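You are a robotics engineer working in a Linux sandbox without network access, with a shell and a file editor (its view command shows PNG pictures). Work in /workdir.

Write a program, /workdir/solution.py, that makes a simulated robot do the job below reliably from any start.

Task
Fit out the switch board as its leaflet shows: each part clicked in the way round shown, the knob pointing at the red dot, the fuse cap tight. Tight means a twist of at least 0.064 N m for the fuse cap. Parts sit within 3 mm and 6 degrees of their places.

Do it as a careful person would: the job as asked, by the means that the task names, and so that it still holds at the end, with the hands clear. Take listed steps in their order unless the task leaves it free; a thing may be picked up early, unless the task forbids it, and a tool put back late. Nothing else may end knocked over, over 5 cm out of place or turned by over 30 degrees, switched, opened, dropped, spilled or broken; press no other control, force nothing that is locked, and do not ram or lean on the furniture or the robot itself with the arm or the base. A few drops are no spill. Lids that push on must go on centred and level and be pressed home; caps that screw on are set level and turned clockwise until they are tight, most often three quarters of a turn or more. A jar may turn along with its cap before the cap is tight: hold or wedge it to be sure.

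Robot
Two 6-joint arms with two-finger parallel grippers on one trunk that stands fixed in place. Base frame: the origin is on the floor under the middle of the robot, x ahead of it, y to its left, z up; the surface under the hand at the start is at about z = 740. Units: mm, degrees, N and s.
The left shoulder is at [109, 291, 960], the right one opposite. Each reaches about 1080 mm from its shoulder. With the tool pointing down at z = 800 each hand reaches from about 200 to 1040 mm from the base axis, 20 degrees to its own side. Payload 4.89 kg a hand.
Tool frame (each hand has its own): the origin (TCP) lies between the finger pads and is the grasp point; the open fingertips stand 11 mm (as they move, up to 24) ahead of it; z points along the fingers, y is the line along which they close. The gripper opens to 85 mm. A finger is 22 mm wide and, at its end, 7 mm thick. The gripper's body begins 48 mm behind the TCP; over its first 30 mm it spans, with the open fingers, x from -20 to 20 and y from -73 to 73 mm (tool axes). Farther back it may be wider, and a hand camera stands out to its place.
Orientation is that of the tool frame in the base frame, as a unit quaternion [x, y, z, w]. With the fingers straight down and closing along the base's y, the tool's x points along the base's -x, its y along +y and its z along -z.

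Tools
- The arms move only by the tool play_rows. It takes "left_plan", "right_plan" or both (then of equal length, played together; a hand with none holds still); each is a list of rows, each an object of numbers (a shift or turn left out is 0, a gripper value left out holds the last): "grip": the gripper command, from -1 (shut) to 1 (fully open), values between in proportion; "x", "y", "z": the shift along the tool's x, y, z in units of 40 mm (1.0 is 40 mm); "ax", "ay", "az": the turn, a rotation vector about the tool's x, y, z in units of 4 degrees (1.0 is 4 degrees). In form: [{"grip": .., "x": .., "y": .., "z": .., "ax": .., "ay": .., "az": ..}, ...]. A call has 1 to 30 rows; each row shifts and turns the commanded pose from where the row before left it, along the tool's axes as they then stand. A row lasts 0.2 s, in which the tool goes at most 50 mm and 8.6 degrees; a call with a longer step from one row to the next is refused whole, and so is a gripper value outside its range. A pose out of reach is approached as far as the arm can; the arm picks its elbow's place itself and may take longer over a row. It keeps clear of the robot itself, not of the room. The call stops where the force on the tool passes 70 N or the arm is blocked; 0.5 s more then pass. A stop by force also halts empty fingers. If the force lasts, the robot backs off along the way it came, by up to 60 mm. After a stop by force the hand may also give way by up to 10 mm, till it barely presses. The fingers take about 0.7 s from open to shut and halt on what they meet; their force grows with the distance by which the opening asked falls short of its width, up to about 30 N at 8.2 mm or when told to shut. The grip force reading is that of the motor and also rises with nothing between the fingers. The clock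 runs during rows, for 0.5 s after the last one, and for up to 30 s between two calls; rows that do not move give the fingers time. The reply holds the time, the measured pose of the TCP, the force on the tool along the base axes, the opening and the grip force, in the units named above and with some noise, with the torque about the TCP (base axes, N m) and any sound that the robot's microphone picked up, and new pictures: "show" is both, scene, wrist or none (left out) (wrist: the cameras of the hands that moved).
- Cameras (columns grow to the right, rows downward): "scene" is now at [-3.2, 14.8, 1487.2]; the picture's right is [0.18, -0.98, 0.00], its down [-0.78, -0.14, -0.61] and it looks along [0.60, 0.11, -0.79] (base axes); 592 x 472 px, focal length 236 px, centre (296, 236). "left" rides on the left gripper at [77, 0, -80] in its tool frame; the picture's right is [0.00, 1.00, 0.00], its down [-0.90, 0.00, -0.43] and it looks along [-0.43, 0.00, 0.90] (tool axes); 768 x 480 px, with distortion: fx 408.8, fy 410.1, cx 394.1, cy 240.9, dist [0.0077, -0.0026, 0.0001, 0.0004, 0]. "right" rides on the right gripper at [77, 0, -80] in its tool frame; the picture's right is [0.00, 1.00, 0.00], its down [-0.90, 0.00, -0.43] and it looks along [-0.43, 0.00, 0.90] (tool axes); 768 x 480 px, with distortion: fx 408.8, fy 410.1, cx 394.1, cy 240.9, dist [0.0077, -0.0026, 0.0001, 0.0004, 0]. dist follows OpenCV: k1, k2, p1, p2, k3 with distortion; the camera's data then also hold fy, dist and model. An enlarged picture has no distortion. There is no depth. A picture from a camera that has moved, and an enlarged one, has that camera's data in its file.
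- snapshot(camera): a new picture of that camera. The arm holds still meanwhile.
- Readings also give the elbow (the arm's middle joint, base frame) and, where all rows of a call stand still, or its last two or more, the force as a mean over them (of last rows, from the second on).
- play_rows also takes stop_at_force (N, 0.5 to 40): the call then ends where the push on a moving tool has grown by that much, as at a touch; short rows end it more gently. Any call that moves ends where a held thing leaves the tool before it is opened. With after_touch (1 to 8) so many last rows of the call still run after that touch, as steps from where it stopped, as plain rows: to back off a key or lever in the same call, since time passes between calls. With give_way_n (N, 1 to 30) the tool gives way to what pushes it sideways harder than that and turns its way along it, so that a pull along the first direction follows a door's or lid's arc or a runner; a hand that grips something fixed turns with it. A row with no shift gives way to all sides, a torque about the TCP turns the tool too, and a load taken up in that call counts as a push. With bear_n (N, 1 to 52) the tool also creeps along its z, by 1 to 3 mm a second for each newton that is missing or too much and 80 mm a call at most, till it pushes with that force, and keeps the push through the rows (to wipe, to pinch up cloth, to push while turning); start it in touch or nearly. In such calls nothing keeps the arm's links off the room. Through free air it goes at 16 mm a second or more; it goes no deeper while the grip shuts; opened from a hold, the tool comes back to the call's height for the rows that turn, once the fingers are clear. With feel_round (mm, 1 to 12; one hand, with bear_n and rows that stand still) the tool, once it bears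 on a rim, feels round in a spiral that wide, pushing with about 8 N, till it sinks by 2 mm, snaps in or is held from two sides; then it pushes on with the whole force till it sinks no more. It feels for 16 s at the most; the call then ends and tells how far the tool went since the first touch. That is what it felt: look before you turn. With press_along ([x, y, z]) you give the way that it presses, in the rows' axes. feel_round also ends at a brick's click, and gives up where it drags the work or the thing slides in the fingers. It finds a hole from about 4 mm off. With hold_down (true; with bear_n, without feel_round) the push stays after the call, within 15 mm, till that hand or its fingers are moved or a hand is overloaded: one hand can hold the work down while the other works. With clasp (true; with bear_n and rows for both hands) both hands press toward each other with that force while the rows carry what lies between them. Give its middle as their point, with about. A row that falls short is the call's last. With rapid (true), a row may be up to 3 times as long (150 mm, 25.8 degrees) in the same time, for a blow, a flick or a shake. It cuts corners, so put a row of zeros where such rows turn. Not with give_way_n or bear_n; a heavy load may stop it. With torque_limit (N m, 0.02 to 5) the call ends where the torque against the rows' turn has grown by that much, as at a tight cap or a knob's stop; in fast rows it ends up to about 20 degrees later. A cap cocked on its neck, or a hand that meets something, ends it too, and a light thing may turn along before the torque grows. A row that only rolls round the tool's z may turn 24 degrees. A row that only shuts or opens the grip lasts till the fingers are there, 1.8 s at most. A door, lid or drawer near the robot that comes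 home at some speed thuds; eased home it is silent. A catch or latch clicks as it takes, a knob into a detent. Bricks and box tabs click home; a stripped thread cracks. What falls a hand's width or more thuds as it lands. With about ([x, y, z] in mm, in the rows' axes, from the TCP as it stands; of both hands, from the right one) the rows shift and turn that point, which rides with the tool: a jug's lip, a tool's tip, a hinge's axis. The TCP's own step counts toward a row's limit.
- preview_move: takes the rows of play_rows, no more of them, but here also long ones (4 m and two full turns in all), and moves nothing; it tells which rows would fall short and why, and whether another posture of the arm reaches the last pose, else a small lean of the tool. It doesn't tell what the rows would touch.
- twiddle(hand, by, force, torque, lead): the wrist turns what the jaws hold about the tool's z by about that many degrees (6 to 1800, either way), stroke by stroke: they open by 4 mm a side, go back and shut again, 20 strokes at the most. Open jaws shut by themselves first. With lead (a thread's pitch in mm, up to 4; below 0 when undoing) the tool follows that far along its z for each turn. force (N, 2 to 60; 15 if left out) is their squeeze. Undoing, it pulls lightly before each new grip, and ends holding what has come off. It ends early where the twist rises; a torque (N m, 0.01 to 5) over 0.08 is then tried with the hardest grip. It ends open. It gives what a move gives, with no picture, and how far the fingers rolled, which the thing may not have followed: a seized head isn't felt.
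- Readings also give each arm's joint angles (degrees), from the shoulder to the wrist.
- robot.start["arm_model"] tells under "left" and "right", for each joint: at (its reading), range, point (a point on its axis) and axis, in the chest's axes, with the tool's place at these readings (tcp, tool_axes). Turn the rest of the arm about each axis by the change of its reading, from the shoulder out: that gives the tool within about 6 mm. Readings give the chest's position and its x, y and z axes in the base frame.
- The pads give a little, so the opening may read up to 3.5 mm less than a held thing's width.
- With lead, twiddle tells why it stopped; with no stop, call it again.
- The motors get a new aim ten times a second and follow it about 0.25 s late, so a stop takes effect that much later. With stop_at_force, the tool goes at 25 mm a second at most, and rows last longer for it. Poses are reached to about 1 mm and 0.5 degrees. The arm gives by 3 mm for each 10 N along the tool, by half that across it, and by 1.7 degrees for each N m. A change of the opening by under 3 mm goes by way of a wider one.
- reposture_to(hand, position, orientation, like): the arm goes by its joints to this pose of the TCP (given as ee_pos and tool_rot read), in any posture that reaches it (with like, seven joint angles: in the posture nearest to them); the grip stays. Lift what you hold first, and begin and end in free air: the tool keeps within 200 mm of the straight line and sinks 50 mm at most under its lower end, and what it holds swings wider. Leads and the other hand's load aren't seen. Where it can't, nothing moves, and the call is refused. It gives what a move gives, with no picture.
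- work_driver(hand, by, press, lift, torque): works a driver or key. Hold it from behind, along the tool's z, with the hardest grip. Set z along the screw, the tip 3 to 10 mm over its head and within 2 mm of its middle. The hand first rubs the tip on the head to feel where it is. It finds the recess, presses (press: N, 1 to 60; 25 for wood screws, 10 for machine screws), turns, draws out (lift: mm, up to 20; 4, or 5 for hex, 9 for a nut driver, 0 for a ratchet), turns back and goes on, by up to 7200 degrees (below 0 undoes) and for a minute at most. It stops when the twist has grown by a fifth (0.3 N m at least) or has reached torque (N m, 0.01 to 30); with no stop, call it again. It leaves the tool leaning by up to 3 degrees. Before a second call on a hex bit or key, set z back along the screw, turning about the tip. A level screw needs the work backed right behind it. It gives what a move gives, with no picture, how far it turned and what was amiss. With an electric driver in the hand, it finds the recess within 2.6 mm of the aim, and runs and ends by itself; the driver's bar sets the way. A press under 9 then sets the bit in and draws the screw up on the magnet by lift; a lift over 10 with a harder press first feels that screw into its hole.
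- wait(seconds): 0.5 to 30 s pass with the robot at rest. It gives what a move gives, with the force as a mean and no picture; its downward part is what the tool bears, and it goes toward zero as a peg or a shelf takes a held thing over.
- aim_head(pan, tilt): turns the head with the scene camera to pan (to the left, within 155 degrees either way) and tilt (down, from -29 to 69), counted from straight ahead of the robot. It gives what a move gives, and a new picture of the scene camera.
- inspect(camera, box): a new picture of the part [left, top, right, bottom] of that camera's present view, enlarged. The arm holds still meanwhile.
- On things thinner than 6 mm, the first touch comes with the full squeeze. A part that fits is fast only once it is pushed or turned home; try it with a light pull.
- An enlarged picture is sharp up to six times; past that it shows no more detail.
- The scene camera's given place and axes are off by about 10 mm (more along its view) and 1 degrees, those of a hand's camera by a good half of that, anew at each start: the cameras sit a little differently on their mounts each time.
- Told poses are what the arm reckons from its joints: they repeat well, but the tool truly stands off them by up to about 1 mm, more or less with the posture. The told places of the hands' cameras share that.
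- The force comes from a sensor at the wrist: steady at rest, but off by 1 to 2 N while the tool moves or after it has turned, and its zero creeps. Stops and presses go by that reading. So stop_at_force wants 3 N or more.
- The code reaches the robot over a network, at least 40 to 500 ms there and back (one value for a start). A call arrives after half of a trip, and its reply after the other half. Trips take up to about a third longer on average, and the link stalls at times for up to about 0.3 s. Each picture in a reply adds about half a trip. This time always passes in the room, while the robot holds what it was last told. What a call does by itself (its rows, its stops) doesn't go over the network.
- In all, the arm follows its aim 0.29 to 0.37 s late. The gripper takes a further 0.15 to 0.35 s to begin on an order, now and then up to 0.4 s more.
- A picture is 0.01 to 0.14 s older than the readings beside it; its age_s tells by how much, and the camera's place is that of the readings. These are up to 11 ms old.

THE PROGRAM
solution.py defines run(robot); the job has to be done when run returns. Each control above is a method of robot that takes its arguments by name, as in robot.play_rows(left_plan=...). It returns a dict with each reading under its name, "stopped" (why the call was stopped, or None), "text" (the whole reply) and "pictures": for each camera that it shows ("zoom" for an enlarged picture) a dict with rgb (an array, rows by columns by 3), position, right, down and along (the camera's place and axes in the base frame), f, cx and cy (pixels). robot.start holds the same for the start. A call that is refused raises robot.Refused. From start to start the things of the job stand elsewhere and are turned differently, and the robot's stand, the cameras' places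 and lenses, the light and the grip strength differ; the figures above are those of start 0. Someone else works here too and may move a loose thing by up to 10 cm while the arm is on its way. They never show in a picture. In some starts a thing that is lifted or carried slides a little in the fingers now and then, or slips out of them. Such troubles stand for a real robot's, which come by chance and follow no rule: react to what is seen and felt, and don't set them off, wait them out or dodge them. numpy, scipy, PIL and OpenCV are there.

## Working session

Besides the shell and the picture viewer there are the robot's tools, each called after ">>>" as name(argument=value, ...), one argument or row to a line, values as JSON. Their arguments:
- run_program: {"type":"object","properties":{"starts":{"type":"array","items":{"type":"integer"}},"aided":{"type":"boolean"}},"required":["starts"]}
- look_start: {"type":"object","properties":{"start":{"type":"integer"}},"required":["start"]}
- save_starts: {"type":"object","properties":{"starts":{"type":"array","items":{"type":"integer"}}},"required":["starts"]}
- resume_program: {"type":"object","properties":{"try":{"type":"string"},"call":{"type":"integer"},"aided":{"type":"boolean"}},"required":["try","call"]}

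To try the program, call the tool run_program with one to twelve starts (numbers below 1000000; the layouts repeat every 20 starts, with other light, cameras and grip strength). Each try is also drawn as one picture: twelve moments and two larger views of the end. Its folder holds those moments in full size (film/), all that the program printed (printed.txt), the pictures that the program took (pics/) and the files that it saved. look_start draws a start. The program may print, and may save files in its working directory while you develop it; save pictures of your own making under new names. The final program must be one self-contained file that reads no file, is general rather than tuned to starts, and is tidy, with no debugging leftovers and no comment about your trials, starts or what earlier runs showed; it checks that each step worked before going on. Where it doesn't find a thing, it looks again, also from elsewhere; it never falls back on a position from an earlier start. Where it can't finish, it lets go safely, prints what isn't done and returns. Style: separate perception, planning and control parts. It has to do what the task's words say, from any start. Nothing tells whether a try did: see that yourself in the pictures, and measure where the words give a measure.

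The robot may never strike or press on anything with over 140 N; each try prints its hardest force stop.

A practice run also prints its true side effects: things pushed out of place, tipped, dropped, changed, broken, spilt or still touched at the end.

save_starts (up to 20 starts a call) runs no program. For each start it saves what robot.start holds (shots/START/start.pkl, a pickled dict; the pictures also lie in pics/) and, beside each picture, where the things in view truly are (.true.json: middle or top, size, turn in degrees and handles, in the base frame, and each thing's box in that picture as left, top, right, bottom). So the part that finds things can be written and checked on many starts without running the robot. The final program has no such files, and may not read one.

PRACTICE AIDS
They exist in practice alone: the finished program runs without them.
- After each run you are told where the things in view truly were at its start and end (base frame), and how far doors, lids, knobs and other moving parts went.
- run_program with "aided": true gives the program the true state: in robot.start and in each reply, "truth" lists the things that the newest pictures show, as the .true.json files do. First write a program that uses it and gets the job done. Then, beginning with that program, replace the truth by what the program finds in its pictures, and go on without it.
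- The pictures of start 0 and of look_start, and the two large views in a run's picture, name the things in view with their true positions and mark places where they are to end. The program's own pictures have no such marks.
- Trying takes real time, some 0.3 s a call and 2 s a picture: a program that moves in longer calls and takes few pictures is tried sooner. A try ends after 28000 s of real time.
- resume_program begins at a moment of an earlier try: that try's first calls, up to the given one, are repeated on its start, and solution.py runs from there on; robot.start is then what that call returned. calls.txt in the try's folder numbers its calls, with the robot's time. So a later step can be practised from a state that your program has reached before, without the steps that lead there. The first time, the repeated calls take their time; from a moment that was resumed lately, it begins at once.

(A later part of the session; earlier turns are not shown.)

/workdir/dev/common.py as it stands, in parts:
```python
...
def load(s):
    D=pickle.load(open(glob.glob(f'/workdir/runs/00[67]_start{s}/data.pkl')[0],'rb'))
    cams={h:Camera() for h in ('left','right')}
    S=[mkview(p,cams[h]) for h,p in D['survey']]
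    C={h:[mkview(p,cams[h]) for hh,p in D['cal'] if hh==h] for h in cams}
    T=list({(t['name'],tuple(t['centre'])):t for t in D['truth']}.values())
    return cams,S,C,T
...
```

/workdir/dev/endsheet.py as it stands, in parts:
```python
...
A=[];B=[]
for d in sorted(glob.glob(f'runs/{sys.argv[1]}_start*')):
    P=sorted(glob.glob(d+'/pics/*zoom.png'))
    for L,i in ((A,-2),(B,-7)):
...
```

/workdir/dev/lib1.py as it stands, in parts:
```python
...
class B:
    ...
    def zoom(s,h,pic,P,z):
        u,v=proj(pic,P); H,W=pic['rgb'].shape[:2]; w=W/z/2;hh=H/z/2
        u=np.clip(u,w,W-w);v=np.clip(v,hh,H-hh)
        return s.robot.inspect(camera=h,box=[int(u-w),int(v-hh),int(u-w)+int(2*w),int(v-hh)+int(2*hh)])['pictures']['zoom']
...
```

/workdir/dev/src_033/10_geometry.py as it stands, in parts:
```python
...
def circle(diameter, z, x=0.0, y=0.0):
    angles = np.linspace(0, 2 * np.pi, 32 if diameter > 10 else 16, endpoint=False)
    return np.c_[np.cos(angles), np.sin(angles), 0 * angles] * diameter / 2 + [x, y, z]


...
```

View /workdir/dev/end.png

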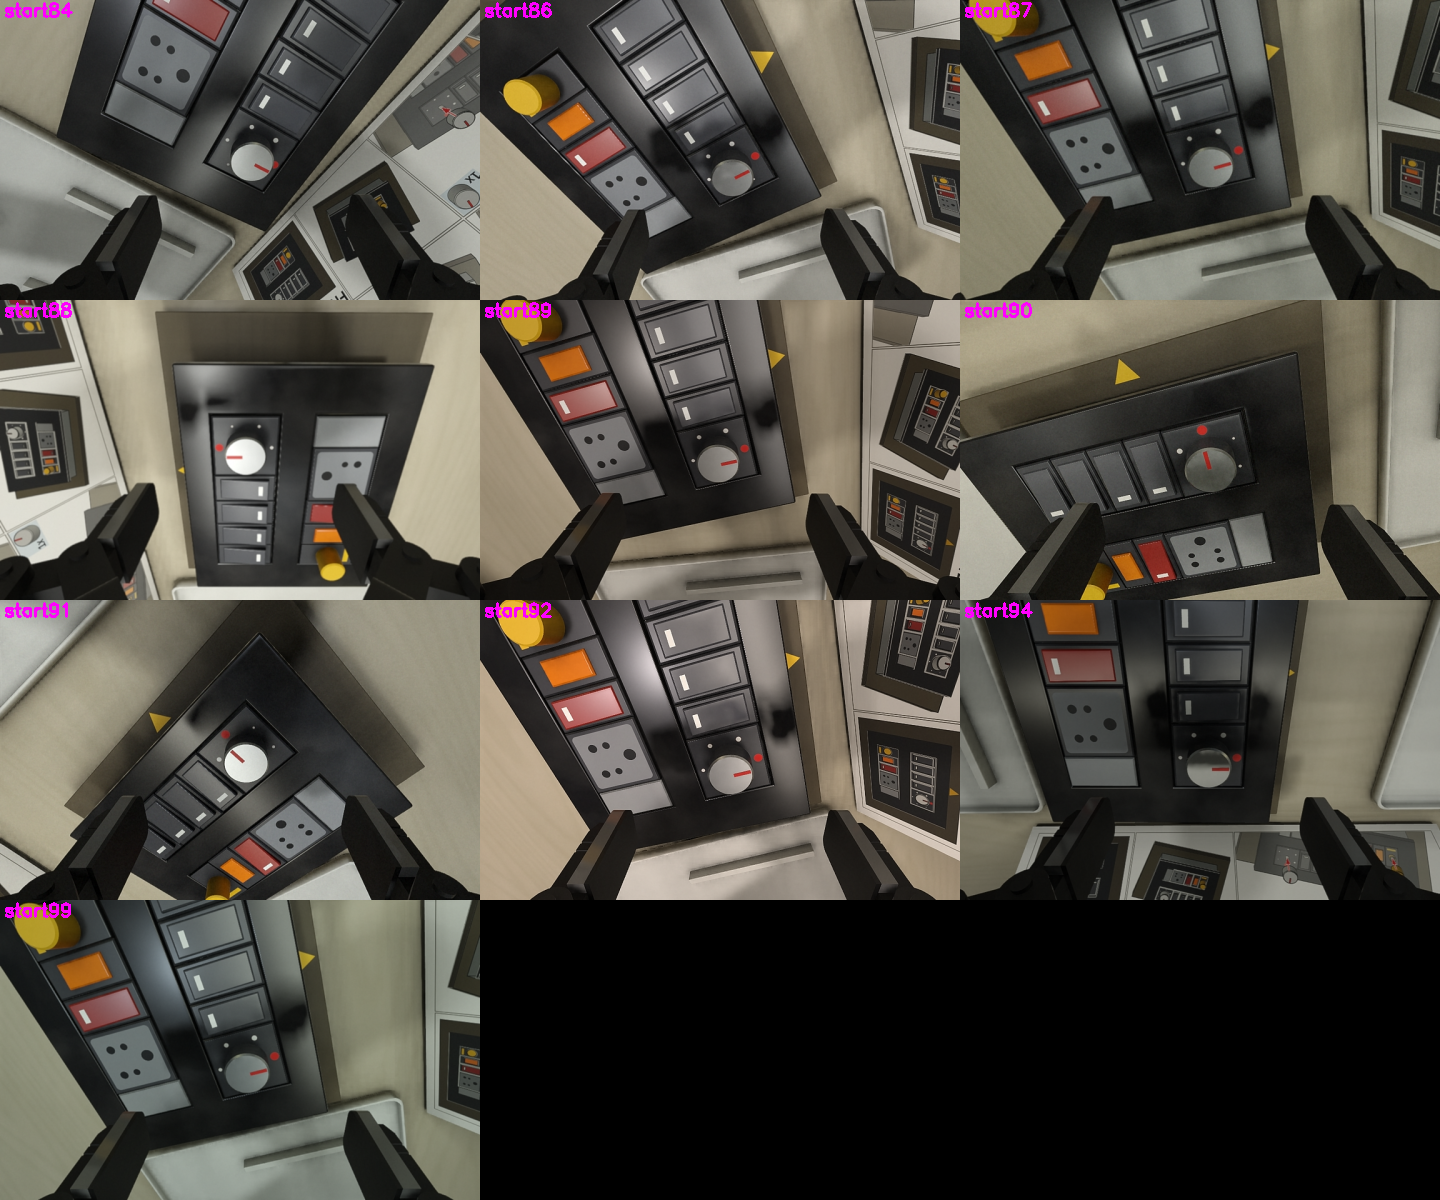

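View /workdir/dev/fuse.png

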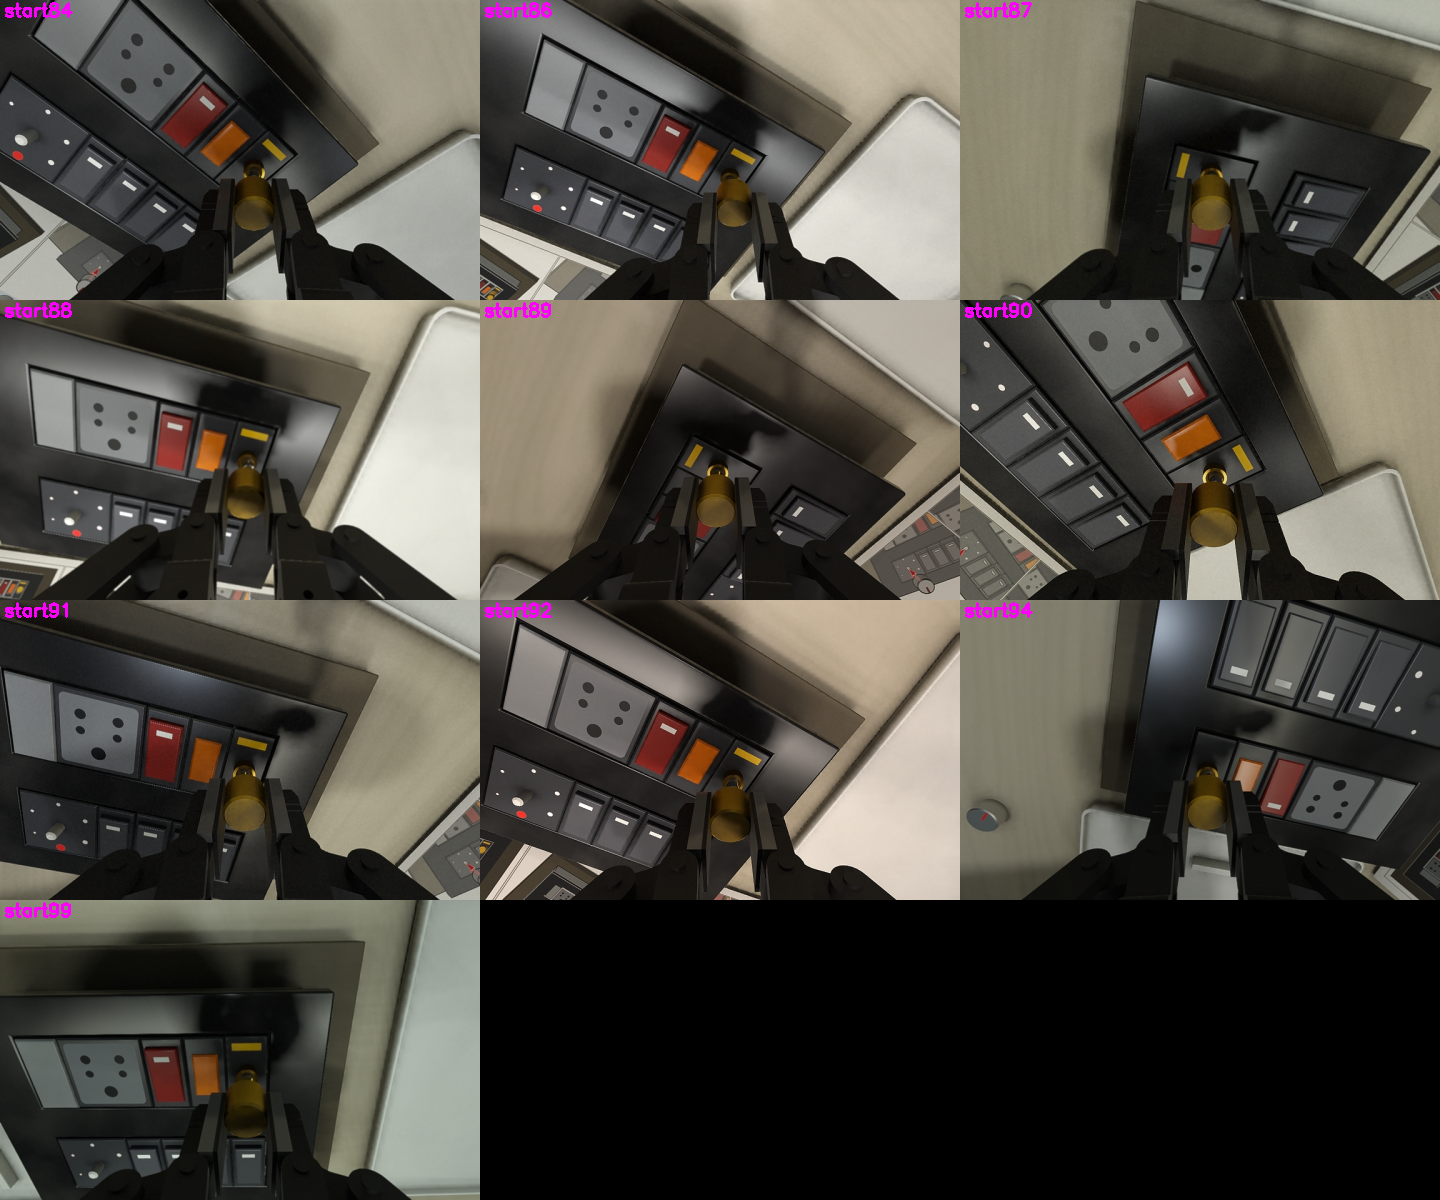

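```bash
cd /workdir && cat > dev/endsheet2.py <<'E'
import glob,cv2,numpy as np,sys
L=[]
for d in sorted(glob.glob(f'runs/{sys.argv[1]}_start*')):
    P=sorted(glob.glob(d+'/pics/*zoom.png')); im=cv2.imread(P[-6]); h,w=im.shape[:2]
    im=cv2.resize(im[:h//2,w//2-h//4:w//2+h//4],(220,220),interpolation=cv2.INTER_AREA); im=np.uint8(255*(im/255)**.6)
    cv2.putText(im,d.split('_')[-1],(4,16),0,.6,(255,0,255),2)
    s=cv2.imread(sorted(glob.glob(d+'/film/11_*'))[0]); hsv=cv2.cvtColor(s,cv2.COLOR_BGR2HSV)
    m=cv2.GaussianBlur(np.float32((hsv[...,0]<17)&(hsv[...,1]>150)&(hsv[...,2]>90)),(0,0),2); m[:100]=0; m[:,:150]=0
    v,u=np.unravel_index(m.argmax(),m.shape)
    L+=[im,cv2.resize(cv2.getRectSubPix(s,(56,56),(float(u),float(v))),(220,220),interpolation=cv2.INTER_CUBIC)]
L+=[0*L[0]]*(-len(L)%6); cv2.imwrite('dev/fuse2.png',np.vstack([np.hstack(L[i:i+6]) for i in range(0,len(L),6)]))
E
python3 dev/endsheet2.py 036; cat runs/036_start87/pics/376_zoom.json; python3 - <<'E'
import glob,json,numpy as np,cv2
# pictures, in order, that show the start place of the part that the fingers missed
def pics(run,P):
    out=[]
    for f in sorted(glob.glob(f'/workdir/runs/{run}/pics/*zoom.json')):
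        j=json.load(open(f)); out.append((f.split('/')[-1][:3],np.round(j['position']).astype(int).tolist(),round(j['f'])))
    return out
for r in ('036_start87','036_start89','036_start94'): print(r,pics(r,0)[20:44])
E
```

```text
{"position": [779.6, 98.5, 951.0], "right": [0.9569, -0.2907, -0.0027], "down": [-0.2615, -0.865, 0.4283], "along": [-0.1268, -0.4091, -0.9036], "f": 1213.4, "cx": 374.0, "cy": 186.4, "age_s": 0.101}036_start87 [('058', [580, 34, 943], 411), ('061', [718, 21, 999], 411), ('068', [726, 337, 907], 906), ('075', [763, 202, 932], 411), ('076', [763, 203, 932], 698), ('090', [604, 402, 908], 911), ('097', [758, 26, 932], 411), ('098', [758, 26, 932], 698), ('110', [775, 281, 908], 906), ('118', [761, 155, 930], 411), ('119', [761, 155, 930], 701), ('131', [618, 379, 908], 909), ('138', [762, 135, 931], 411), ('139', [762, 135, 932], 701), ('151', [577, 227, 904], 784), ('159', [514, 243, 1091], 411), ('161', [293, 195, 999], 411), ('164', [497, 95, 1091], 411), ('167', [436, 45, 903], 780), ('173', [761, 100, 931], 411), ('174', [761, 100, 930], 603), ('187', [737, 492, 902], 898), ('193', [687, 28, 931], 411), ('194', [687, 28, 931], 695)]
036_start89 [('058', [486, -112, 944], 411), ('061', [625, -136, 999], 411), ('067', [617, 45, 906], 936), ('074', [667, 46, 930], 411), ('075', [667, 46, 930], 720), ('090', [624, 293, 907], 911), ('097', [666, 24, 931], 411), ('098', [666, 24, 931], 701), ('111', [359, 102, 903], 912), ('119', [414, 216, 1091], 411), ('122', [386, 71, 1090], 411), ('124', [286, 60, 904], 914), ('131', [667, 0, 930], 411), ('132', [667, 0, 930], 699), ('145', [307, 249, 902], 908), ('151', [668, -176, 934], 411), ('152', [668, -176, 934], 698), ('165', [708, 159, 907], 784), ('171', [668, -210, 930], 411), ('172', [668, -210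, 930], 604), ('184', [586, 133, 907], 903), ('191', [599, -132, 931], 411), ('192', [599, -132, 931], 699), ('205', [408, -74, 903], 909)]
036_start94 [('058', [589, -97, 943], 411), ('061', [726, -121, 1001], 411), ('068', [725, 238, 907], 871), ('076', [603, -37, 931], 411), ('077', [603, -37, 931], 663), ('090', [723, 345, 907], 876), ('098', [699, 343, 1091], 411), ('100', [483, 272, 999], 411), ('102', [698, 195, 1091], 411), ('105', [500, 279, 903], 873), ('112', [624, -37, 932], 411), ('113', [624, -37, 932], 658), ('125', [726, 394, 907], 871), ('132', [648, -37, 932], 411), ('133', [648, -37, 932], 665), ('146', [576, 250, 908], 883), ('152', [671, -38, 931], 411), ('153', [671, -38, 931], 667), ('166', [477, 223, 905], 763), ('172', [705, -38, 931], 411), ('173', [705, -38, 931], 572), ('186', [715, 130, 956], 411), ('188', [577, 102, 899], 411), ('190', [701, 39, 955], 411)]
```

View /workdir/dev/fuse2.png

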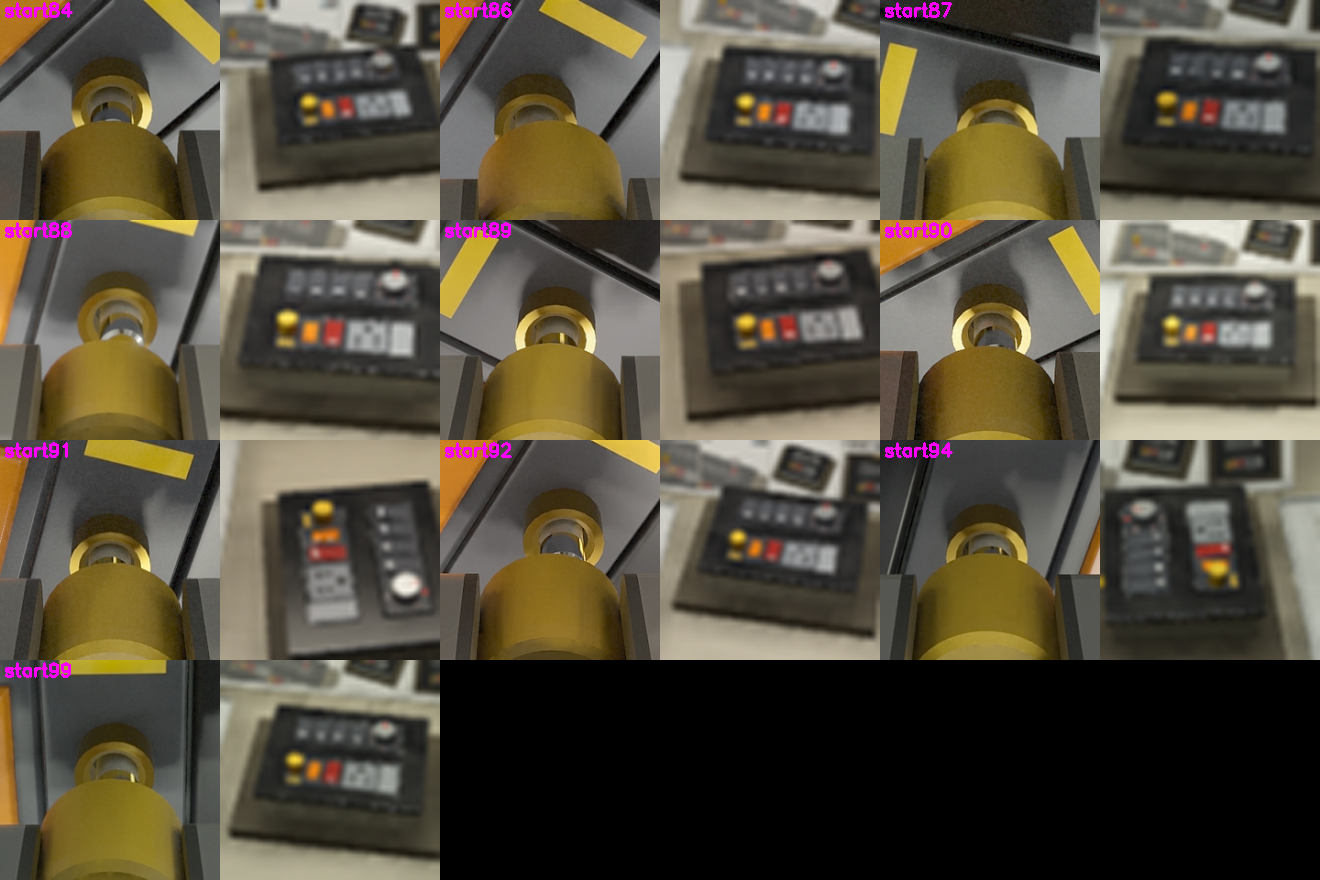

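```bash
cd /workdir && python3 - <<'E'
import cv2,numpy as np,json
R=[]
for r,ns,P in (('87',('151','159','167'),(532,165,765)),('89',('111','119','124'),(428,139,765)),('94',('090','098','105'),(724,267,765))):
    row=[]
    for n in ns:
        f=f'runs/036_start{r}/pics/{n}_zoom'; im=cv2.imread(f+'.png'); j=json.load(open(f+'.json')); d=np.array(P)-j['position']
        u=(int(j['cx']+j['f']*(d@j['right'])/(d@j['along'])),int(j['cy']+j['f']*(d@j['down'])/(d@j['along'])))
        cv2.circle(im,u,10,(255,0,255),2); im=cv2.resize(im,(448,280),interpolation=cv2.INTER_AREA); cv2.putText(im,r+' '+n,(4,16),0,.6,(255,0,255),2); row.append(im)
    R.append(np.hstack(row))
cv2.imwrite('dev/miss.png',np.vstack(R))
E
```

```text
(no output)
```

View /workdir/dev/miss.png

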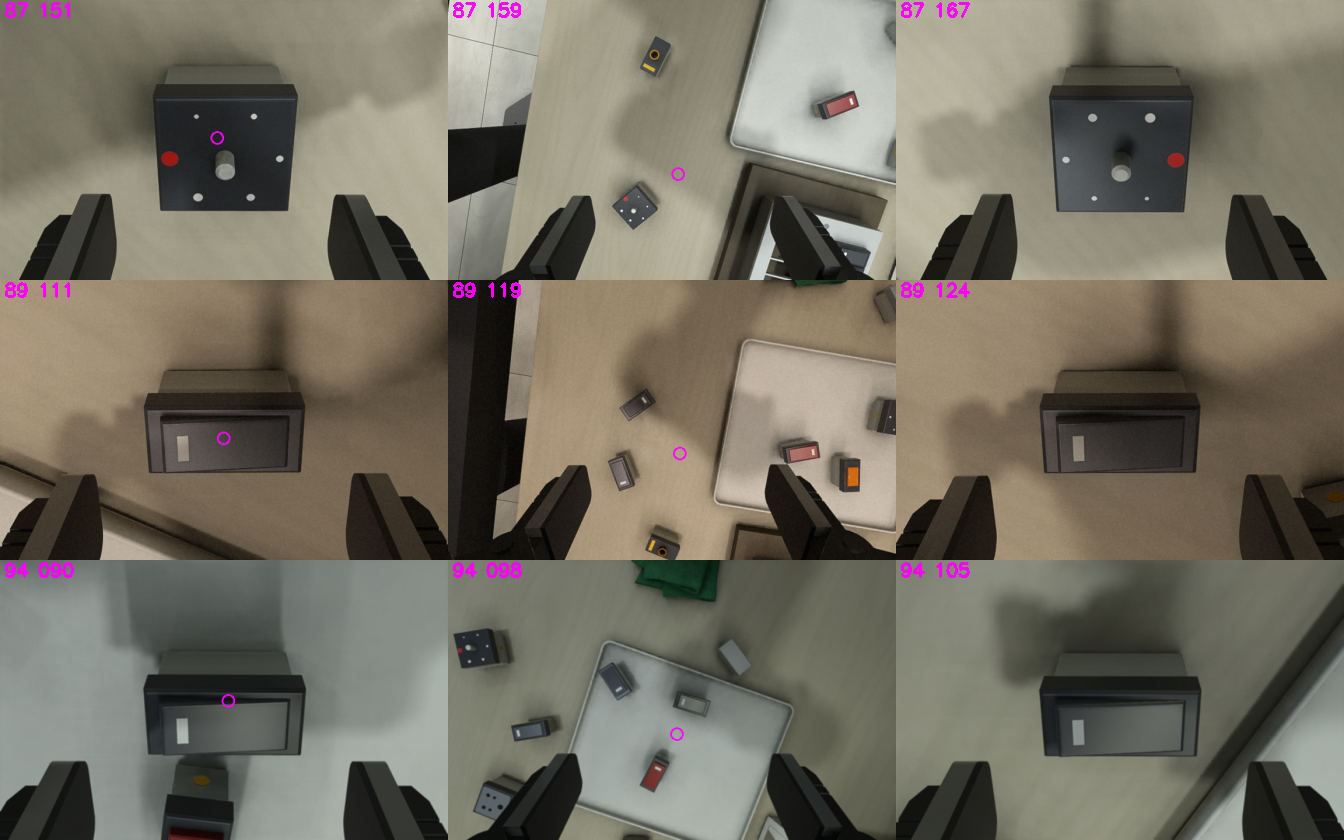

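>>> run_program(
  starts=[93,95,96,97,98,100,101,102,103,105],
)

```text
start 93: the program ran to its end; ended at 625 s after 322 calls; force stops 0; side effects: none; picture: runs/037_start93/film.png
truly, at the start (base frame, mm): mounting panel middle [622.0, 55.0, 768.0], turned -91.0 degrees; white fuse middle [529.0, -236.0, 760.0], turned -92.0 degrees; light switch middle [410.0, 371.0, 758.0], turned 85.0 degrees; light switch middle [569.0, 317.0, 762.0], turned 28.0 degrees; light switch middle [646.0, 359.0, 762.0], turned -106.0 degrees; light switch middle [602.0, 248.0, 762.0], turned -83.0 degrees; fan regulator middle [386.0, 305.0, 760.0], turned -168.0 degrees; fuse holder middle [742.0, 306.0, 763.0], turned 50.0 degrees; indicator lamp middle [466.0, 167.0, 757.0], turned 102.0 degrees; power switch middle [624.0, 313.0, 762.0], turned -90.0 degrees; socket module middle [481.0, 493.0, 756.0], turned 78.0 degrees; blank module middle [688.0, 289.0, 760.0], turned -10.0 degrees; fuse cap middle [549.0, -313.0, 753.0], turned -76.0 degrees; face plate middle [724.0, -311.0, 760.0], turned -99.0 degrees; regulator knob middle [530.0, -193.0, 751.0], turned -54.0 degrees; white parts tray middle [624.0, -240.0, 749.0], turned -92.0 degrees
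truly, at the end (base frame, mm): mounting panel middle [622.0, 54.0, 768.0], turned -91.0 degrees; light switch middle [657.0, 42.0, 793.0], turned -92.0 degrees; light switch middle [658.0, 87.0, 793.0], turned -91.0 degrees; light switch middle [657.0, 65.0, 793.0], turned -91.0 degrees; light switch middle [658.0, 110.0, 793.0], turned -91.0 degrees; fan regulator middle [656.0, 9.0, 795.0], turned -91.0 degrees; fuse holder middle [588.0, 111.0, 794.0], turned -91.0 degrees; indicator lamp middle [588.0, 89.0, 792.0], turned 89.0 degrees; power switch middle [587.0, 66.0, 793.0], turned -91.0 degrees; socket module middle [586.0, 33.0, 791.0], turned -92.0 degrees; blank module middle [585.0, -1.0, 791.0], turned -92.0 degrees; fuse cap middle [588.0, 111.0, 816.0], turned 99.0 degrees; face plate middle [622.0, 54.0, 801.0], turned -92.0 degrees; regulator knob middle [656.0, 9.0, 814.0], turned -91.0 degrees; green duster middle [548.0, 604.0, 753.0], its own corners [[502.0, 544.0, 746.0], [515.0, 552.0, 753.0], [489.0, 569.0, 747.0], [545.0, 537.0, 753.0]], 29% lying open; yellow cloth middle [568.0, -502.0, 759.0], its own corners [[665.0, -576.0, 741.0], [621.0, -481.0, 741.0], [455.0, -411.0, 741.0], [594.0, -498.0, 787.0]], 27% lying open
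All parts are fitted, the fuse cap is tight and the knob points at the red dot.

start 95: the program ran to its end; ended at 652 s after 330 calls; force stops 0; side effects: none; picture: runs/037_start95/film.png
truly, at the start (base frame, mm): mounting panel middle [631.0, 62.0, 768.0], turned -161.0 degrees; white fuse middle [683.0, -225.0, 760.0], turned -90.0 degrees; light switch middle [604.0, 458.0, 758.0], turned -152.0 degrees; light switch middle [591.0, 258.0, 758.0], turned -145.0 degrees; light switch middle [774.0, 367.0, 762.0], turned -90.0 degrees; light switch middle [774.0, 260.0, 762.0], turned -90.0 degrees; fan regulator middle [854.0, 86.0, 760.0], turned -95.0 degrees; fuse holder middle [794.0, 494.0, 759.0], turned 129.0 degrees; indicator lamp middle [849.0, 366.0, 761.0], turned 107.0 degrees; power switch middle [795.0, 307.0, 762.0], turned 86.0 degrees; socket module middle [859.0, -50.0, 756.0], turned 113.0 degrees; blank module middle [818.0, 176.0, 756.0], turned -172.0 degrees; fuse cap middle [572.0, -338.0, 749.0], turned -166.0 degrees; face plate middle [818.0, -225.0, 760.0], turned -90.0 degrees; regulator knob middle [567.0, -120.0, 747.0], turned 155.0 degrees; white parts tray middle [778.0, -225.0, 749.0], turned -90.0 degrees
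truly, at the end (base frame, mm): mounting panel middle [631.0, 62.0, 768.0], turned -161.0 degrees; light switch middle [633.0, 25.0, 793.0], turned -161.0 degrees; light switch middle [696.0, 47.0, 793.0], turned -161.0 degrees; light switch middle [654.0, 32.0, 793.0], turned -161.0 degrees; light switch middle [675.0, 40.0, 793.0], turned -161.0 degrees; fan regulator middle [601.0, 14.0, 795.0], turned -161.0 degrees; fuse holder middle [673.0, 114.0, 794.0], turned -161.0 degrees; indicator lamp middle [652.0, 106.0, 792.0], turned 19.0 degrees; power switch middle [631.0, 99.0, 793.0], turned -161.0 degrees; socket module middle [599.0, 88.0, 791.0], turned -161.0 degrees; blank module middle [567.0, 76.0, 791.0], turned -161.0 degrees; face plate middle [631.0, 62.0, 801.0], turned 19.0 degrees; regulator knob middle [601.0, 14.0, 814.0], turned -161.0 degrees; green duster middle [698.0, 604.0, 753.0], its own corners [[652.0, 544.0, 746.0], [665.0, 552.0, 753.0], [639.0, 569.0, 747.0], [695.0, 537.0, 753.0]], 29% lying open; yellow cloth middle [718.0, -502.0, 759.0], its own corners [[815.0, -576.0, 741.0], [771.0, -481.0, 741.0], [605.0, -411.0, 741.0], [744.0, -498.0, 787.0]], 27% lying open
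All parts are fitted, the fuse cap is tight and the knob points at the red dot.

start 96: the program ran to its end; ended at 696 s after 333 calls; force stops 0; side effects: none; picture: runs/037_start96/film.png
truly, at the start (base frame, mm): mounting panel middle [757.0, 5.0, 768.0], turned 20.0 degrees; white fuse middle [683.0, -275.0, 760.0], turned -90.0 degrees; light switch middle [717.0, 369.0, 762.0], turned 167.0 degrees; light switch middle [690.0, 263.0, 762.0], turned -90.0 degrees; light switch middle [774.0, 317.0, 762.0], turned -90.0 degrees; light switch middle [787.0, 213.0, 762.0], turned -116.0 degrees; fan regulator middle [875.0, 314.0, 764.0], turned 79.0 degrees; fuse holder middle [581.0, 205.0, 759.0], turned -121.0 degrees; indicator lamp middle [662.0, 377.0, 761.0], turned -165.0 degrees; power switch middle [774.0, 263.0, 762.0], turned -90.0 degrees; socket module middle [860.0, 245.0, 760.0], turned -90.0 degrees; blank module middle [1028.0, 274.0, 756.0], turned -103.0 degrees; fuse cap middle [699.0, -380.0, 753.0], turned 127.0 degrees; face plate middle [818.0, -275.0, 760.0], turned -90.0 degrees; regulator knob middle [592.0, -211.0, 747.0], turned -78.0 degrees; green duster middle [698.0, 554.0, 753.0], its own corners [[652.0, 494.0, 746.0], [665.0, 502.0, 753.0], [639.0, 519.0, 747.0], [695.0, 487.0, 753.0]], 29% lying open
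truly, at the end (base frame, mm): mounting panel middle [757.0, 5.0, 768.0], turned 20.0 degrees; light switch middle [756.0, 41.0, 793.0], turned 20.0 degrees; light switch middle [714.0, 26.0, 793.0], turned 20.0 degrees; light switch middle [735.0, 34.0, 793.0], turned 20.0 degrees; light switch middle [692.0, 19.0, 793.0], turned 20.0 degrees; fan regulator middle [787.0, 53.0, 795.0], turned 20.0 degrees; fuse holder middle [716.0, -47.0, 794.0], turned 20.0 degrees; indicator lamp middle [737.0, -40.0, 792.0], turned -160.0 degrees; power switch middle [759.0, -32.0, 793.0], turned 21.0 degrees; socket module middle [790.0, -20.0, 791.0], turned 20.0 degrees; blank module middle [822.0, -8.0, 791.0], turned -160.0 degrees; face plate middle [757.0, 5.0, 801.0], turned -160.0 degrees; regulator knob middle [787.0, 53.0, 815.0], turned 20.0 degrees; green duster middle [698.0, 554.0, 753.0], its own corners [[652.0, 494.0, 746.0], [665.0, 502.0, 753.0], [639.0, 519.0, 747.0], [695.0, 487.0, 753.0]], 29% lying open; yellow cloth middle [718.0, -552.0, 759.0], its own corners [[815.0, -626.0, 741.0], [771.0, -531.0, 741.0], [605.0, -461.0, 741.0], [744.0, -548.0, 787.0]], 27% lying open
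All parts are fitted, the fuse cap is tight and the knob points at the red dot.

start 97: the program ran to its end; ended at 697 s after 322 calls; force stops 0; side effects: none; picture: runs/037_start97/film.png
truly, at the start (base frame, mm): mounting panel middle [756.0, 107.0, 768.0], turned -84.0 degrees; white fuse middle [633.0, -175.0, 760.0], turned -90.0 degrees; light switch middle [470.0, 487.0, 758.0], turned -36.0 degrees; light switch middle [487.0, 344.0, 758.0], turned 82.0 degrees; light switch middle [724.0, 417.0, 762.0], turned -90.0 degrees; light switch middle [742.0, 307.0, 762.0], turned -148.0 degrees; fan regulator middle [987.0, 372.0, 760.0], turned -72.0 degrees; fuse holder middle [820.0, 448.0, 763.0], turned 64.0 degrees; indicator lamp middle [673.0, 552.0, 757.0], turned 140.0 degrees; power switch middle [724.0, 363.0, 762.0], turned -90.0 degrees; socket module middle [832.0, 323.0, 760.0], turned 5.0 degrees; blank module middle [626.0, 363.0, 760.0], turned -179.0 degrees; fuse cap middle [545.0, -93.0, 749.0], turned -68.0 degrees; face plate middle [787.0, -227.0, 760.0], turned 15.0 degrees; regulator knob middle [477.0, -61.0, 747.0], turned 9.0 degrees; white parts tray middle [728.0, -175.0, 749.0], turned -90.0 degrees
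truly, at the end (base frame, mm): mounting panel middle [756.0, 107.0, 768.0], turned -84.0 degrees; light switch middle [793.0, 100.0, 793.0], turned -84.0 degrees; light switch middle [790.0, 122.0, 793.0], turned -84.0 degrees; light switch middle [788.0, 145.0, 793.0], turned -84.0 degrees; light switch middle [785.0, 167.0, 793.0], turned -84.0 degrees; fan regulator middle [796.0, 66.0, 795.0], turned -84.0 degrees; fuse holder middle [715.0, 159.0, 794.0], turned -84.0 degrees; indicator lamp middle [717.0, 137.0, 792.0], turned 96.0 degrees; power switch middle [720.0, 115.0, 793.0], turned -84.0 degrees; socket module middle [724.0, 81.0, 791.0], turned -84.0 degrees; blank module middle [728.0, 48.0, 791.0], turned 96.0 degrees; face plate middle [756.0, 107.0, 801.0], turned 96.0 degrees; regulator knob middle [796.0, 66.0, 815.0], turned -84.0 degrees; green duster middle [648.0, 654.0, 753.0], its own corners [[602.0, 594.0, 746.0], [615.0, 602.0, 753.0], [589.0, 619.0, 747.0], [645.0, 587.0, 753.0]], 29% lying open; yellow cloth middle [668.0, -452.0, 759.0], its own corners [[765.0, -526.0, 741.0], [721.0, -431.0, 741.0], [555.0, -361.0, 741.0], [694.0, -448.0, 787.0]], 27% lying open
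All parts are fitted, the fuse cap is tight and the knob points at the red dot.

start 98: the program ran to its end; ended at 663 s after 335 calls; force stops 0; side effects: none; picture: runs/037_start98/film.png
truly, at the start (base frame, mm): mounting panel middle [628.0, 60.0, 768.0], turned -90.0 degrees; white fuse middle [533.0, -225.0, 760.0], turned -90.0 degrees; light switch middle [369.0, 388.0, 758.0], turned -153.0 degrees; light switch middle [381.0, 329.0, 758.0], turned -110.0 degrees; light switch middle [624.0, 367.0, 762.0], turned -90.0 degrees; light switch middle [598.0, 250.0, 762.0], turned 96.0 degrees; fan regulator middle [732.0, 382.0, 764.0], turned -23.0 degrees; fuse holder middle [764.0, 28.0, 759.0], turned -177.0 degrees; indicator lamp middle [531.0, 286.0, 761.0], turned -1.0 degrees; power switch middle [624.0, 313.0, 762.0], turned -90.0 degrees; socket module middle [482.0, 174.0, 756.0], turned 4.0 degrees; blank module middle [653.0, 493.0, 756.0], turned 14.0 degrees; fuse cap middle [325.0, -285.0, 749.0], turned -110.0 degrees; face plate middle [668.0, -225.0, 760.0], turned -90.0 degrees; regulator knob middle [549.0, -126.0, 751.0], turned -61.0 degrees; white parts tray middle [628.0, -225.0, 749.0], turned -90.0 degrees
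truly, at the end (base frame, mm): mounting panel middle [628.0, 60.0, 768.0], turned -90.0 degrees; light switch middle [663.0, 49.0, 793.0], turned -90.0 degrees; light switch middle [663.0, 71.0, 793.0], turned -90.0 degrees; light switch middle [663.0, 94.0, 793.0], turned -90.0 degrees; light switch middle [663.0, 116.0, 793.0], turned -90.0 degrees; fan regulator middle [663.0, 15.0, 795.0], turned -90.0 degrees; fuse holder middle [593.0, 116.0, 794.0], turned -90.0 degrees; indicator lamp middle [593.0, 94.0, 792.0], turned -90.0 degrees; power switch middle [593.0, 71.0, 793.0], turned -90.0 degrees; socket module middle [593.0, 37.0, 791.0], turned -90.0 degrees; blank module middle [593.0, 4.0, 791.0], turned -90.0 degrees; fuse cap middle [593.0, 116.0, 816.0], turned 64.0 degrees; face plate middle [628.0, 60.0, 801.0], turned -90.0 degrees; regulator knob middle [663.0, 15.0, 815.0], turned -90.0 degrees; green duster middle [548.0, 604.0, 753.0], its own corners [[502.0, 544.0, 746.0], [515.0, 552.0, 753.0], [489.0, 569.0, 747.0], [545.0, 537.0, 753.0]], 29% lying open; yellow cloth middle [568.0, -502.0, 759.0], its own corners [[665.0, -576.0, 741.0], [621.0, -481.0, 741.0], [455.0, -411.0, 741.0], [594.0, -498.0, 787.0]], 27% lying open
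All parts are fitted, the fuse cap is tight and the knob points at the red dot.

start 100: the program ran to its end; ended at 751 s after 334 calls; force stops 0; side effects: none; picture: runs/037_start100/film.png
truly, at the start (base frame, mm): mounting panel middle [549.0, 69.0, 768.0], turned 174.0 degrees; white fuse middle [533.0, -225.0, 760.0], turned -90.0 degrees; light switch middle [569.0, 417.0, 762.0], turned -11.0 degrees; light switch middle [540.0, 313.0, 762.0], turned -90.0 degrees; light switch middle [735.0, 386.0, 762.0], turned 146.0 degrees; light switch middle [710.0, 238.0, 762.0], turned 107.0 degrees; fan regulator middle [425.0, 458.0, 760.0], turned 179.0 degrees; fuse holder middle [593.0, 253.0, 763.0], turned -78.0 degrees; indicator lamp middle [402.0, 224.0, 757.0], turned 73.0 degrees; power switch middle [600.0, 309.0, 762.0], turned -15.0 degrees; socket module middle [717.0, 489.0, 756.0], turned -84.0 degrees; blank module middle [383.0, 313.0, 756.0], turned 165.0 degrees; fuse cap middle [530.0, -336.0, 753.0], turned -171.0 degrees; face plate middle [706.0, -277.0, 760.0], turned -84.0 degrees; regulator knob middle [428.0, -148.0, 747.0], turned -143.0 degrees; white parts tray middle [628.0, 340.0, 747.0], turned -90.0 degrees
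truly, at the end (base frame, mm): mounting panel middle [549.0, 69.0, 768.0], turned 174.0 degrees; light switch middle [579.0, 30.0, 793.0], turned 174.0 degrees; light switch middle [601.0, 28.0, 793.0], turned 175.0 degrees; light switch middle [557.0, 32.0, 793.0], turned 174.0 degrees; light switch middle [534.0, 34.0, 793.0], turned 174.0 degrees; fan regulator middle [501.0, 38.0, 795.0], turned 175.0 degrees; fuse holder middle [608.0, 98.0, 794.0], turned 174.0 degrees; indicator lamp middle [586.0, 100.0, 792.0], turned -5.0 degrees; power switch middle [563.0, 102.0, 793.0], turned 175.0 degrees; socket module middle [530.0, 106.0, 791.0], turned 174.0 degrees; blank module middle [496.0, 108.0, 791.0], turned 174.0 degrees; face plate middle [549.0, 69.0, 801.0], turned -6.0 degrees; regulator knob middle [501.0, 38.0, 815.0], turned 174.0 degrees; green duster middle [548.0, 604.0, 753.0], its own corners [[502.0, 544.0, 746.0], [515.0, 552.0, 753.0], [489.0, 569.0, 747.0], [545.0, 537.0, 753.0]], 29% lying open; yellow cloth middle [568.0, -502.0, 759.0], its own corners [[665.0, -576.0, 741.0], [621.0, -481.0, 741.0], [455.0, -411.0, 741.0], [594.0, -498.0, 787.0]], 27% lying open
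All parts are fitted, the fuse cap is tight and the knob points at the red dot.

start 101: the program ran to its end; ended at 677 s after 323 calls; force stops 0; side effects: none; picture: runs/037_start101/film.png
truly, at the start (base frame, mm): mounting panel middle [677.0, 6.0, 768.0], turned -93.0 degrees; white fuse middle [583.0, -275.0, 760.0], turned -90.0 degrees; light switch middle [395.0, 264.0, 758.0], turned -169.0 degrees; light switch middle [590.0, 263.0, 762.0], turned -90.0 degrees; light switch middle [674.0, 317.0, 762.0], turned -90.0 degrees; light switch middle [661.0, 217.0, 762.0], turned -19.0 degrees; fan regulator middle [791.0, 377.0, 764.0], turned -7.0 degrees; fuse holder middle [509.0, 139.0, 759.0], turned -76.0 degrees; indicator lamp middle [612.0, 445.0, 757.0], turned -98.0 degrees; power switch middle [739.0, 302.0, 762.0], turned 100.0 degrees; socket module middle [584.0, 349.0, 760.0], turned 71.0 degrees; blank module middle [461.0, 268.0, 756.0], turned 67.0 degrees; fuse cap middle [564.0, -310.0, 753.0], turned -166.0 degrees; face plate middle [718.0, -275.0, 760.0], turned -90.0 degrees; regulator knob middle [446.0, -124.0, 747.0], turned 41.0 degrees; white parts tray middle [678.0, 290.0, 747.0], turned -90.0 degrees
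truly, at the end (base frame, mm): mounting panel middle [677.0, 5.0, 768.0], turned -93.0 degrees; light switch middle [712.0, -8.0, 793.0], turned -93.0 degrees; light switch middle [714.0, 37.0, 793.0], turned -93.0 degrees; light switch middle [713.0, 15.0, 793.0], turned -93.0 degrees; light switch middle [715.0, 60.0, 793.0], turned -93.0 degrees; fan regulator middle [709.0, -42.0, 795.0], turned -93.0 degrees; fuse holder middle [645.0, 64.0, 794.0], turned -93.0 degrees; indicator lamp middle [644.0, 41.0, 792.0], turned -93.0 degrees; power switch middle [643.0, 19.0, 793.0], turned -93.0 degrees; socket module middle [641.0, -15.0, 791.0], turned -94.0 degrees; blank module middle [639.0, -49.0, 791.0], turned 87.0 degrees; face plate middle [677.0, 5.0, 801.0], turned -93.0 degrees; regulator knob middle [709.0, -42.0, 815.0], turned -93.0 degrees; green duster middle [598.0, 554.0, 753.0], its own corners [[552.0, 494.0, 746.0], [565.0, 502.0, 753.0], [539.0, 519.0, 747.0], [595.0, 487.0, 753.0]], 29% lying open; yellow cloth middle [618.0, -552.0, 759.0], its own corners [[715.0, -626.0, 741.0], [671.0, -531.0, 741.0], [505.0, -461.0, 741.0], [644.0, -548.0, 787.0]], 27% lying open
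All parts are fitted, the fuse cap is tight and the knob points at the red dot.

start 102: the program ran to its end; ended at 1384 s after 498 calls; force stops 0; side effects: none; picture: runs/037_start102/film.png
truly, at the start (base frame, mm): mounting panel middle [629.0, 22.0, 768.0], turned -178.0 degrees; light switch middle [421.0, 457.0, 758.0], turned -70.0 degrees; light switch middle [557.0, 311.0, 762.0], turned -90.0 degrees; light switch middle [647.0, 366.0, 762.0], turned -20.0 degrees; light switch middle [624.0, 260.0, 762.0], turned -90.0 degrees; fan regulator middle [516.0, 494.0, 760.0], turned -70.0 degrees; fuse holder middle [359.0, 233.0, 759.0], turned 102.0 degrees; indicator lamp middle [641.0, 527.0, 757.0], turned -82.0 degrees; power switch middle [624.0, 313.0, 762.0], turned -90.0 degrees; socket module middle [707.0, 177.0, 756.0], turned 19.0 degrees; blank module middle [558.0, 176.0, 756.0], turned -65.0 degrees; fuse cap middle [501.0, -268.0, 753.0], turned 158.0 degrees; face plate middle [697.0, -295.0, 760.0], turned 2.0 degrees; regulator knob middle [505.0, -135.0, 751.0], turned -17.0 degrees; white parts tray middle [615.0, -232.0, 749.0], turned -91.0 degrees; white parts tray middle [628.0, 340.0, 747.0], turned -90.0 degrees
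truly, at the end (base frame, mm): mounting panel middle [629.0, 22.0, 768.0], turned -178.0 degrees; light switch middle [619.0, -14.0, 793.0], turned -178.0 degrees; light switch middle [664.0, -12.0, 793.0], turned -178.0 degrees; light switch middle [642.0, -13.0, 793.0], turned -178.0 degrees; light switch middle [687.0, -11.0, 793.0], turned -178.0 degrees; fan regulator middle [585.0, -15.0, 795.0], turned -178.0 degrees; fuse holder middle [684.0, 59.0, 794.0], turned -178.0 degrees; indicator lamp middle [662.0, 58.0, 792.0], turned 2.0 degrees; power switch middle [639.0, 57.0, 793.0], turned -178.0 degrees; socket module middle [605.0, 56.0, 791.0], turned -178.0 degrees; blank module middle [572.0, 55.0, 791.0], turned 2.0 degrees; fuse cap middle [684.0, 59.0, 816.0], turned -21.0 degrees; face plate middle [629.0, 22.0, 801.0], turned 2.0 degrees; regulator knob middle [565.0, -333.0, 758.0], turned -157.0 degrees; green duster middle [548.0, 604.0, 753.0], its own corners [[502.0, 544.0, 746.0], [515.0, 552.0, 753.0], [489.0, 569.0, 747.0], [545.0, 537.0, 753.0]], 29% lying open; yellow cloth middle [568.0, -502.0, 759.0], its own corners [[665.0, -576.0, 741.0], [621.0, -481.0, 741.0], [455.0, -411.0, 741.0], [594.0, -498.0, 787.0]], 27% lying open
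Looking again because the regulator knob slipped from the grip.
Looking again because the regulator knob is not where it was seen.
Looking again because no regulator knob is to be found.
Looking again because the fingers cannot get at the regulator knob.
Looking again because no regulator knob is to be found.
Looking again because no regulator knob is to be found.
Stopped because no regulator knob is to be found. Not fitted: regulator knob.

start 103: the program ran to its end; ended at 643 s after 329 calls; force stops 0; side effects: none; picture: runs/037_start103/film.png
truly, at the start (base frame, mm): mounting panel middle [705.0, 11.0, 768.0], turned -90.0 degrees; white fuse middle [579.0, -285.0, 760.0], turned -84.0 degrees; light switch middle [654.0, 447.0, 758.0], turned 135.0 degrees; light switch middle [571.0, 260.0, 762.0], turned -76.0 degrees; light switch middle [674.0, 317.0, 762.0], turned -90.0 degrees; light switch middle [668.0, 193.0, 762.0], turned -112.0 degrees; fan regulator middle [918.0, 296.0, 760.0], turned -49.0 degrees; fuse holder middle [574.0, 325.0, 763.0], turned -173.0 degrees; indicator lamp middle [411.0, 366.0, 757.0], turned -163.0 degrees; power switch middle [684.0, 243.0, 762.0], turned 114.0 degrees; socket module middle [551.0, -38.0, 756.0], turned 74.0 degrees; blank module middle [511.0, 269.0, 756.0], turned -4.0 degrees; fuse cap middle [552.0, -340.0, 753.0], turned 53.0 degrees; face plate middle [743.0, -327.0, 760.0], turned 160.0 degrees; regulator knob middle [483.0, -237.0, 747.0], turned -54.0 degrees; green duster middle [598.0, 554.0, 753.0], its own corners [[552.0, 494.0, 746.0], [565.0, 502.0, 753.0], [539.0, 519.0, 747.0], [595.0, 487.0, 753.0]], 29% lying open
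truly, at the end (base frame, mm): mounting panel middle [734.0, 6.0, 768.0], turned -89.0 degrees; light switch middle [770.0, -5.0, 793.0], turned -89.0 degrees; light switch middle [768.0, 40.0, 793.0], turned -89.0 degrees; light switch middle [768.0, 18.0, 793.0], turned -89.0 degrees; light switch middle [768.0, 63.0, 793.0], turned -89.0 degrees; fan regulator middle [770.0, -38.0, 795.0], turned -89.0 degrees; fuse holder middle [698.0, 62.0, 794.0], turned -89.0 degrees; indicator lamp middle [699.0, 39.0, 792.0], turned -89.0 degrees; power switch middle [699.0, 17.0, 793.0], turned -89.0 degrees; socket module middle [699.0, -17.0, 791.0], turned -90.0 degrees; blank module middle [700.0, -51.0, 791.0], turned -89.0 degrees; face plate middle [734.0, 6.0, 801.0], turned 91.0 degrees; regulator knob middle [770.0, -38.0, 815.0], turned -91.0 degrees; green duster middle [598.0, 554.0, 753.0], its own corners [[552.0, 494.0, 746.0], [565.0, 502.0, 753.0], [539.0, 519.0, 747.0], [595.0, 487.0, 753.0]], 29% lying open; yellow cloth middle [618.0, -552.0, 759.0], its own corners [[715.0, -626.0, 741.0], [671.0, -531.0, 741.0], [505.0, -461.0, 741.0], [644.0, -548.0, 787.0]], 27% lying open
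All parts are fitted, the fuse cap is tight and the knob points at the red dot.

start 105: the program ran to its end; ended at 737 s after 323 calls; force stops 0; side effects: none; picture: runs/037_start105/film.png
truly, at the start (base frame, mm): mounting panel middle [694.0, 26.0, 768.0], turned -179.0 degrees; white fuse middle [583.0, -275.0, 760.0], turned -90.0 degrees; light switch middle [606.0, 358.0, 762.0], turned 107.0 degrees; light switch middle [590.0, 263.0, 762.0], turned -90.0 degrees; light switch middle [670.0, 281.0, 762.0], turned 98.0 degrees; light switch middle [713.0, 201.0, 762.0], turned 47.0 degrees; fan regulator middle [899.0, 289.0, 760.0], turned 16.0 degrees; fuse holder middle [457.0, 354.0, 759.0], turned 157.0 degrees; indicator lamp middle [522.0, 471.0, 757.0], turned -163.0 degrees; power switch middle [784.0, 263.0, 762.0], turned 145.0 degrees; socket module middle [481.0, 174.0, 756.0], turned -68.0 degrees; blank module middle [687.0, 343.0, 760.0], turned 25.0 degrees; fuse cap middle [477.0, -282.0, 749.0], turned 24.0 degrees; face plate middle [716.0, -301.0, 760.0], turned -111.0 degrees; regulator knob middle [541.0, -118.0, 747.0], turned -5.0 degrees; white parts tray middle [678.0, -275.0, 749.0], turned -90.0 degrees
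truly, at the end (base frame, mm): mounting panel middle [694.0, 26.0, 768.0], turned -179.0 degrees; light switch middle [683.0, -9.0, 793.0], turned -179.0 degrees; light switch middle [706.0, -9.0, 793.0], turned -179.0 degrees; light switch middle [728.0, -9.0, 793.0], turned -179.0 degrees; light switch middle [751.0, -8.0, 793.0], turned -179.0 degrees; fan regulator middle [650.0, -10.0, 795.0], turned -178.0 degrees; fuse holder middle [749.0, 62.0, 794.0], turned -179.0 degrees; indicator lamp middle [727.0, 61.0, 792.0], turned -179.0 degrees; power switch middle [704.0, 61.0, 793.0], turned -179.0 degrees; socket module middle [670.0, 60.0, 791.0], turned -179.0 degrees; blank module middle [637.0, 59.0, 791.0], turned 1.0 degrees; face plate middle [694.0, 26.0, 801.0], turned -178.0 degrees; regulator knob middle [650.0, -10.0, 815.0], turned -179.0 degrees; green duster middle [598.0, 554.0, 753.0], its own corners [[552.0, 494.0, 746.0], [565.0, 502.0, 753.0], [539.0, 519.0, 747.0], [595.0, 487.0, 753.0]], 29% lying open; yellow cloth middle [618.0, -552.0, 759.0], its own corners [[715.0, -626.0, 741.0], [671.0, -531.0, 741.0], [505.0, -461.0, 741.0], [644.0, -548.0, 787.0]], 27% lying open
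All parts are fitted, the fuse cap is tight and the knob points at the red dot.
```

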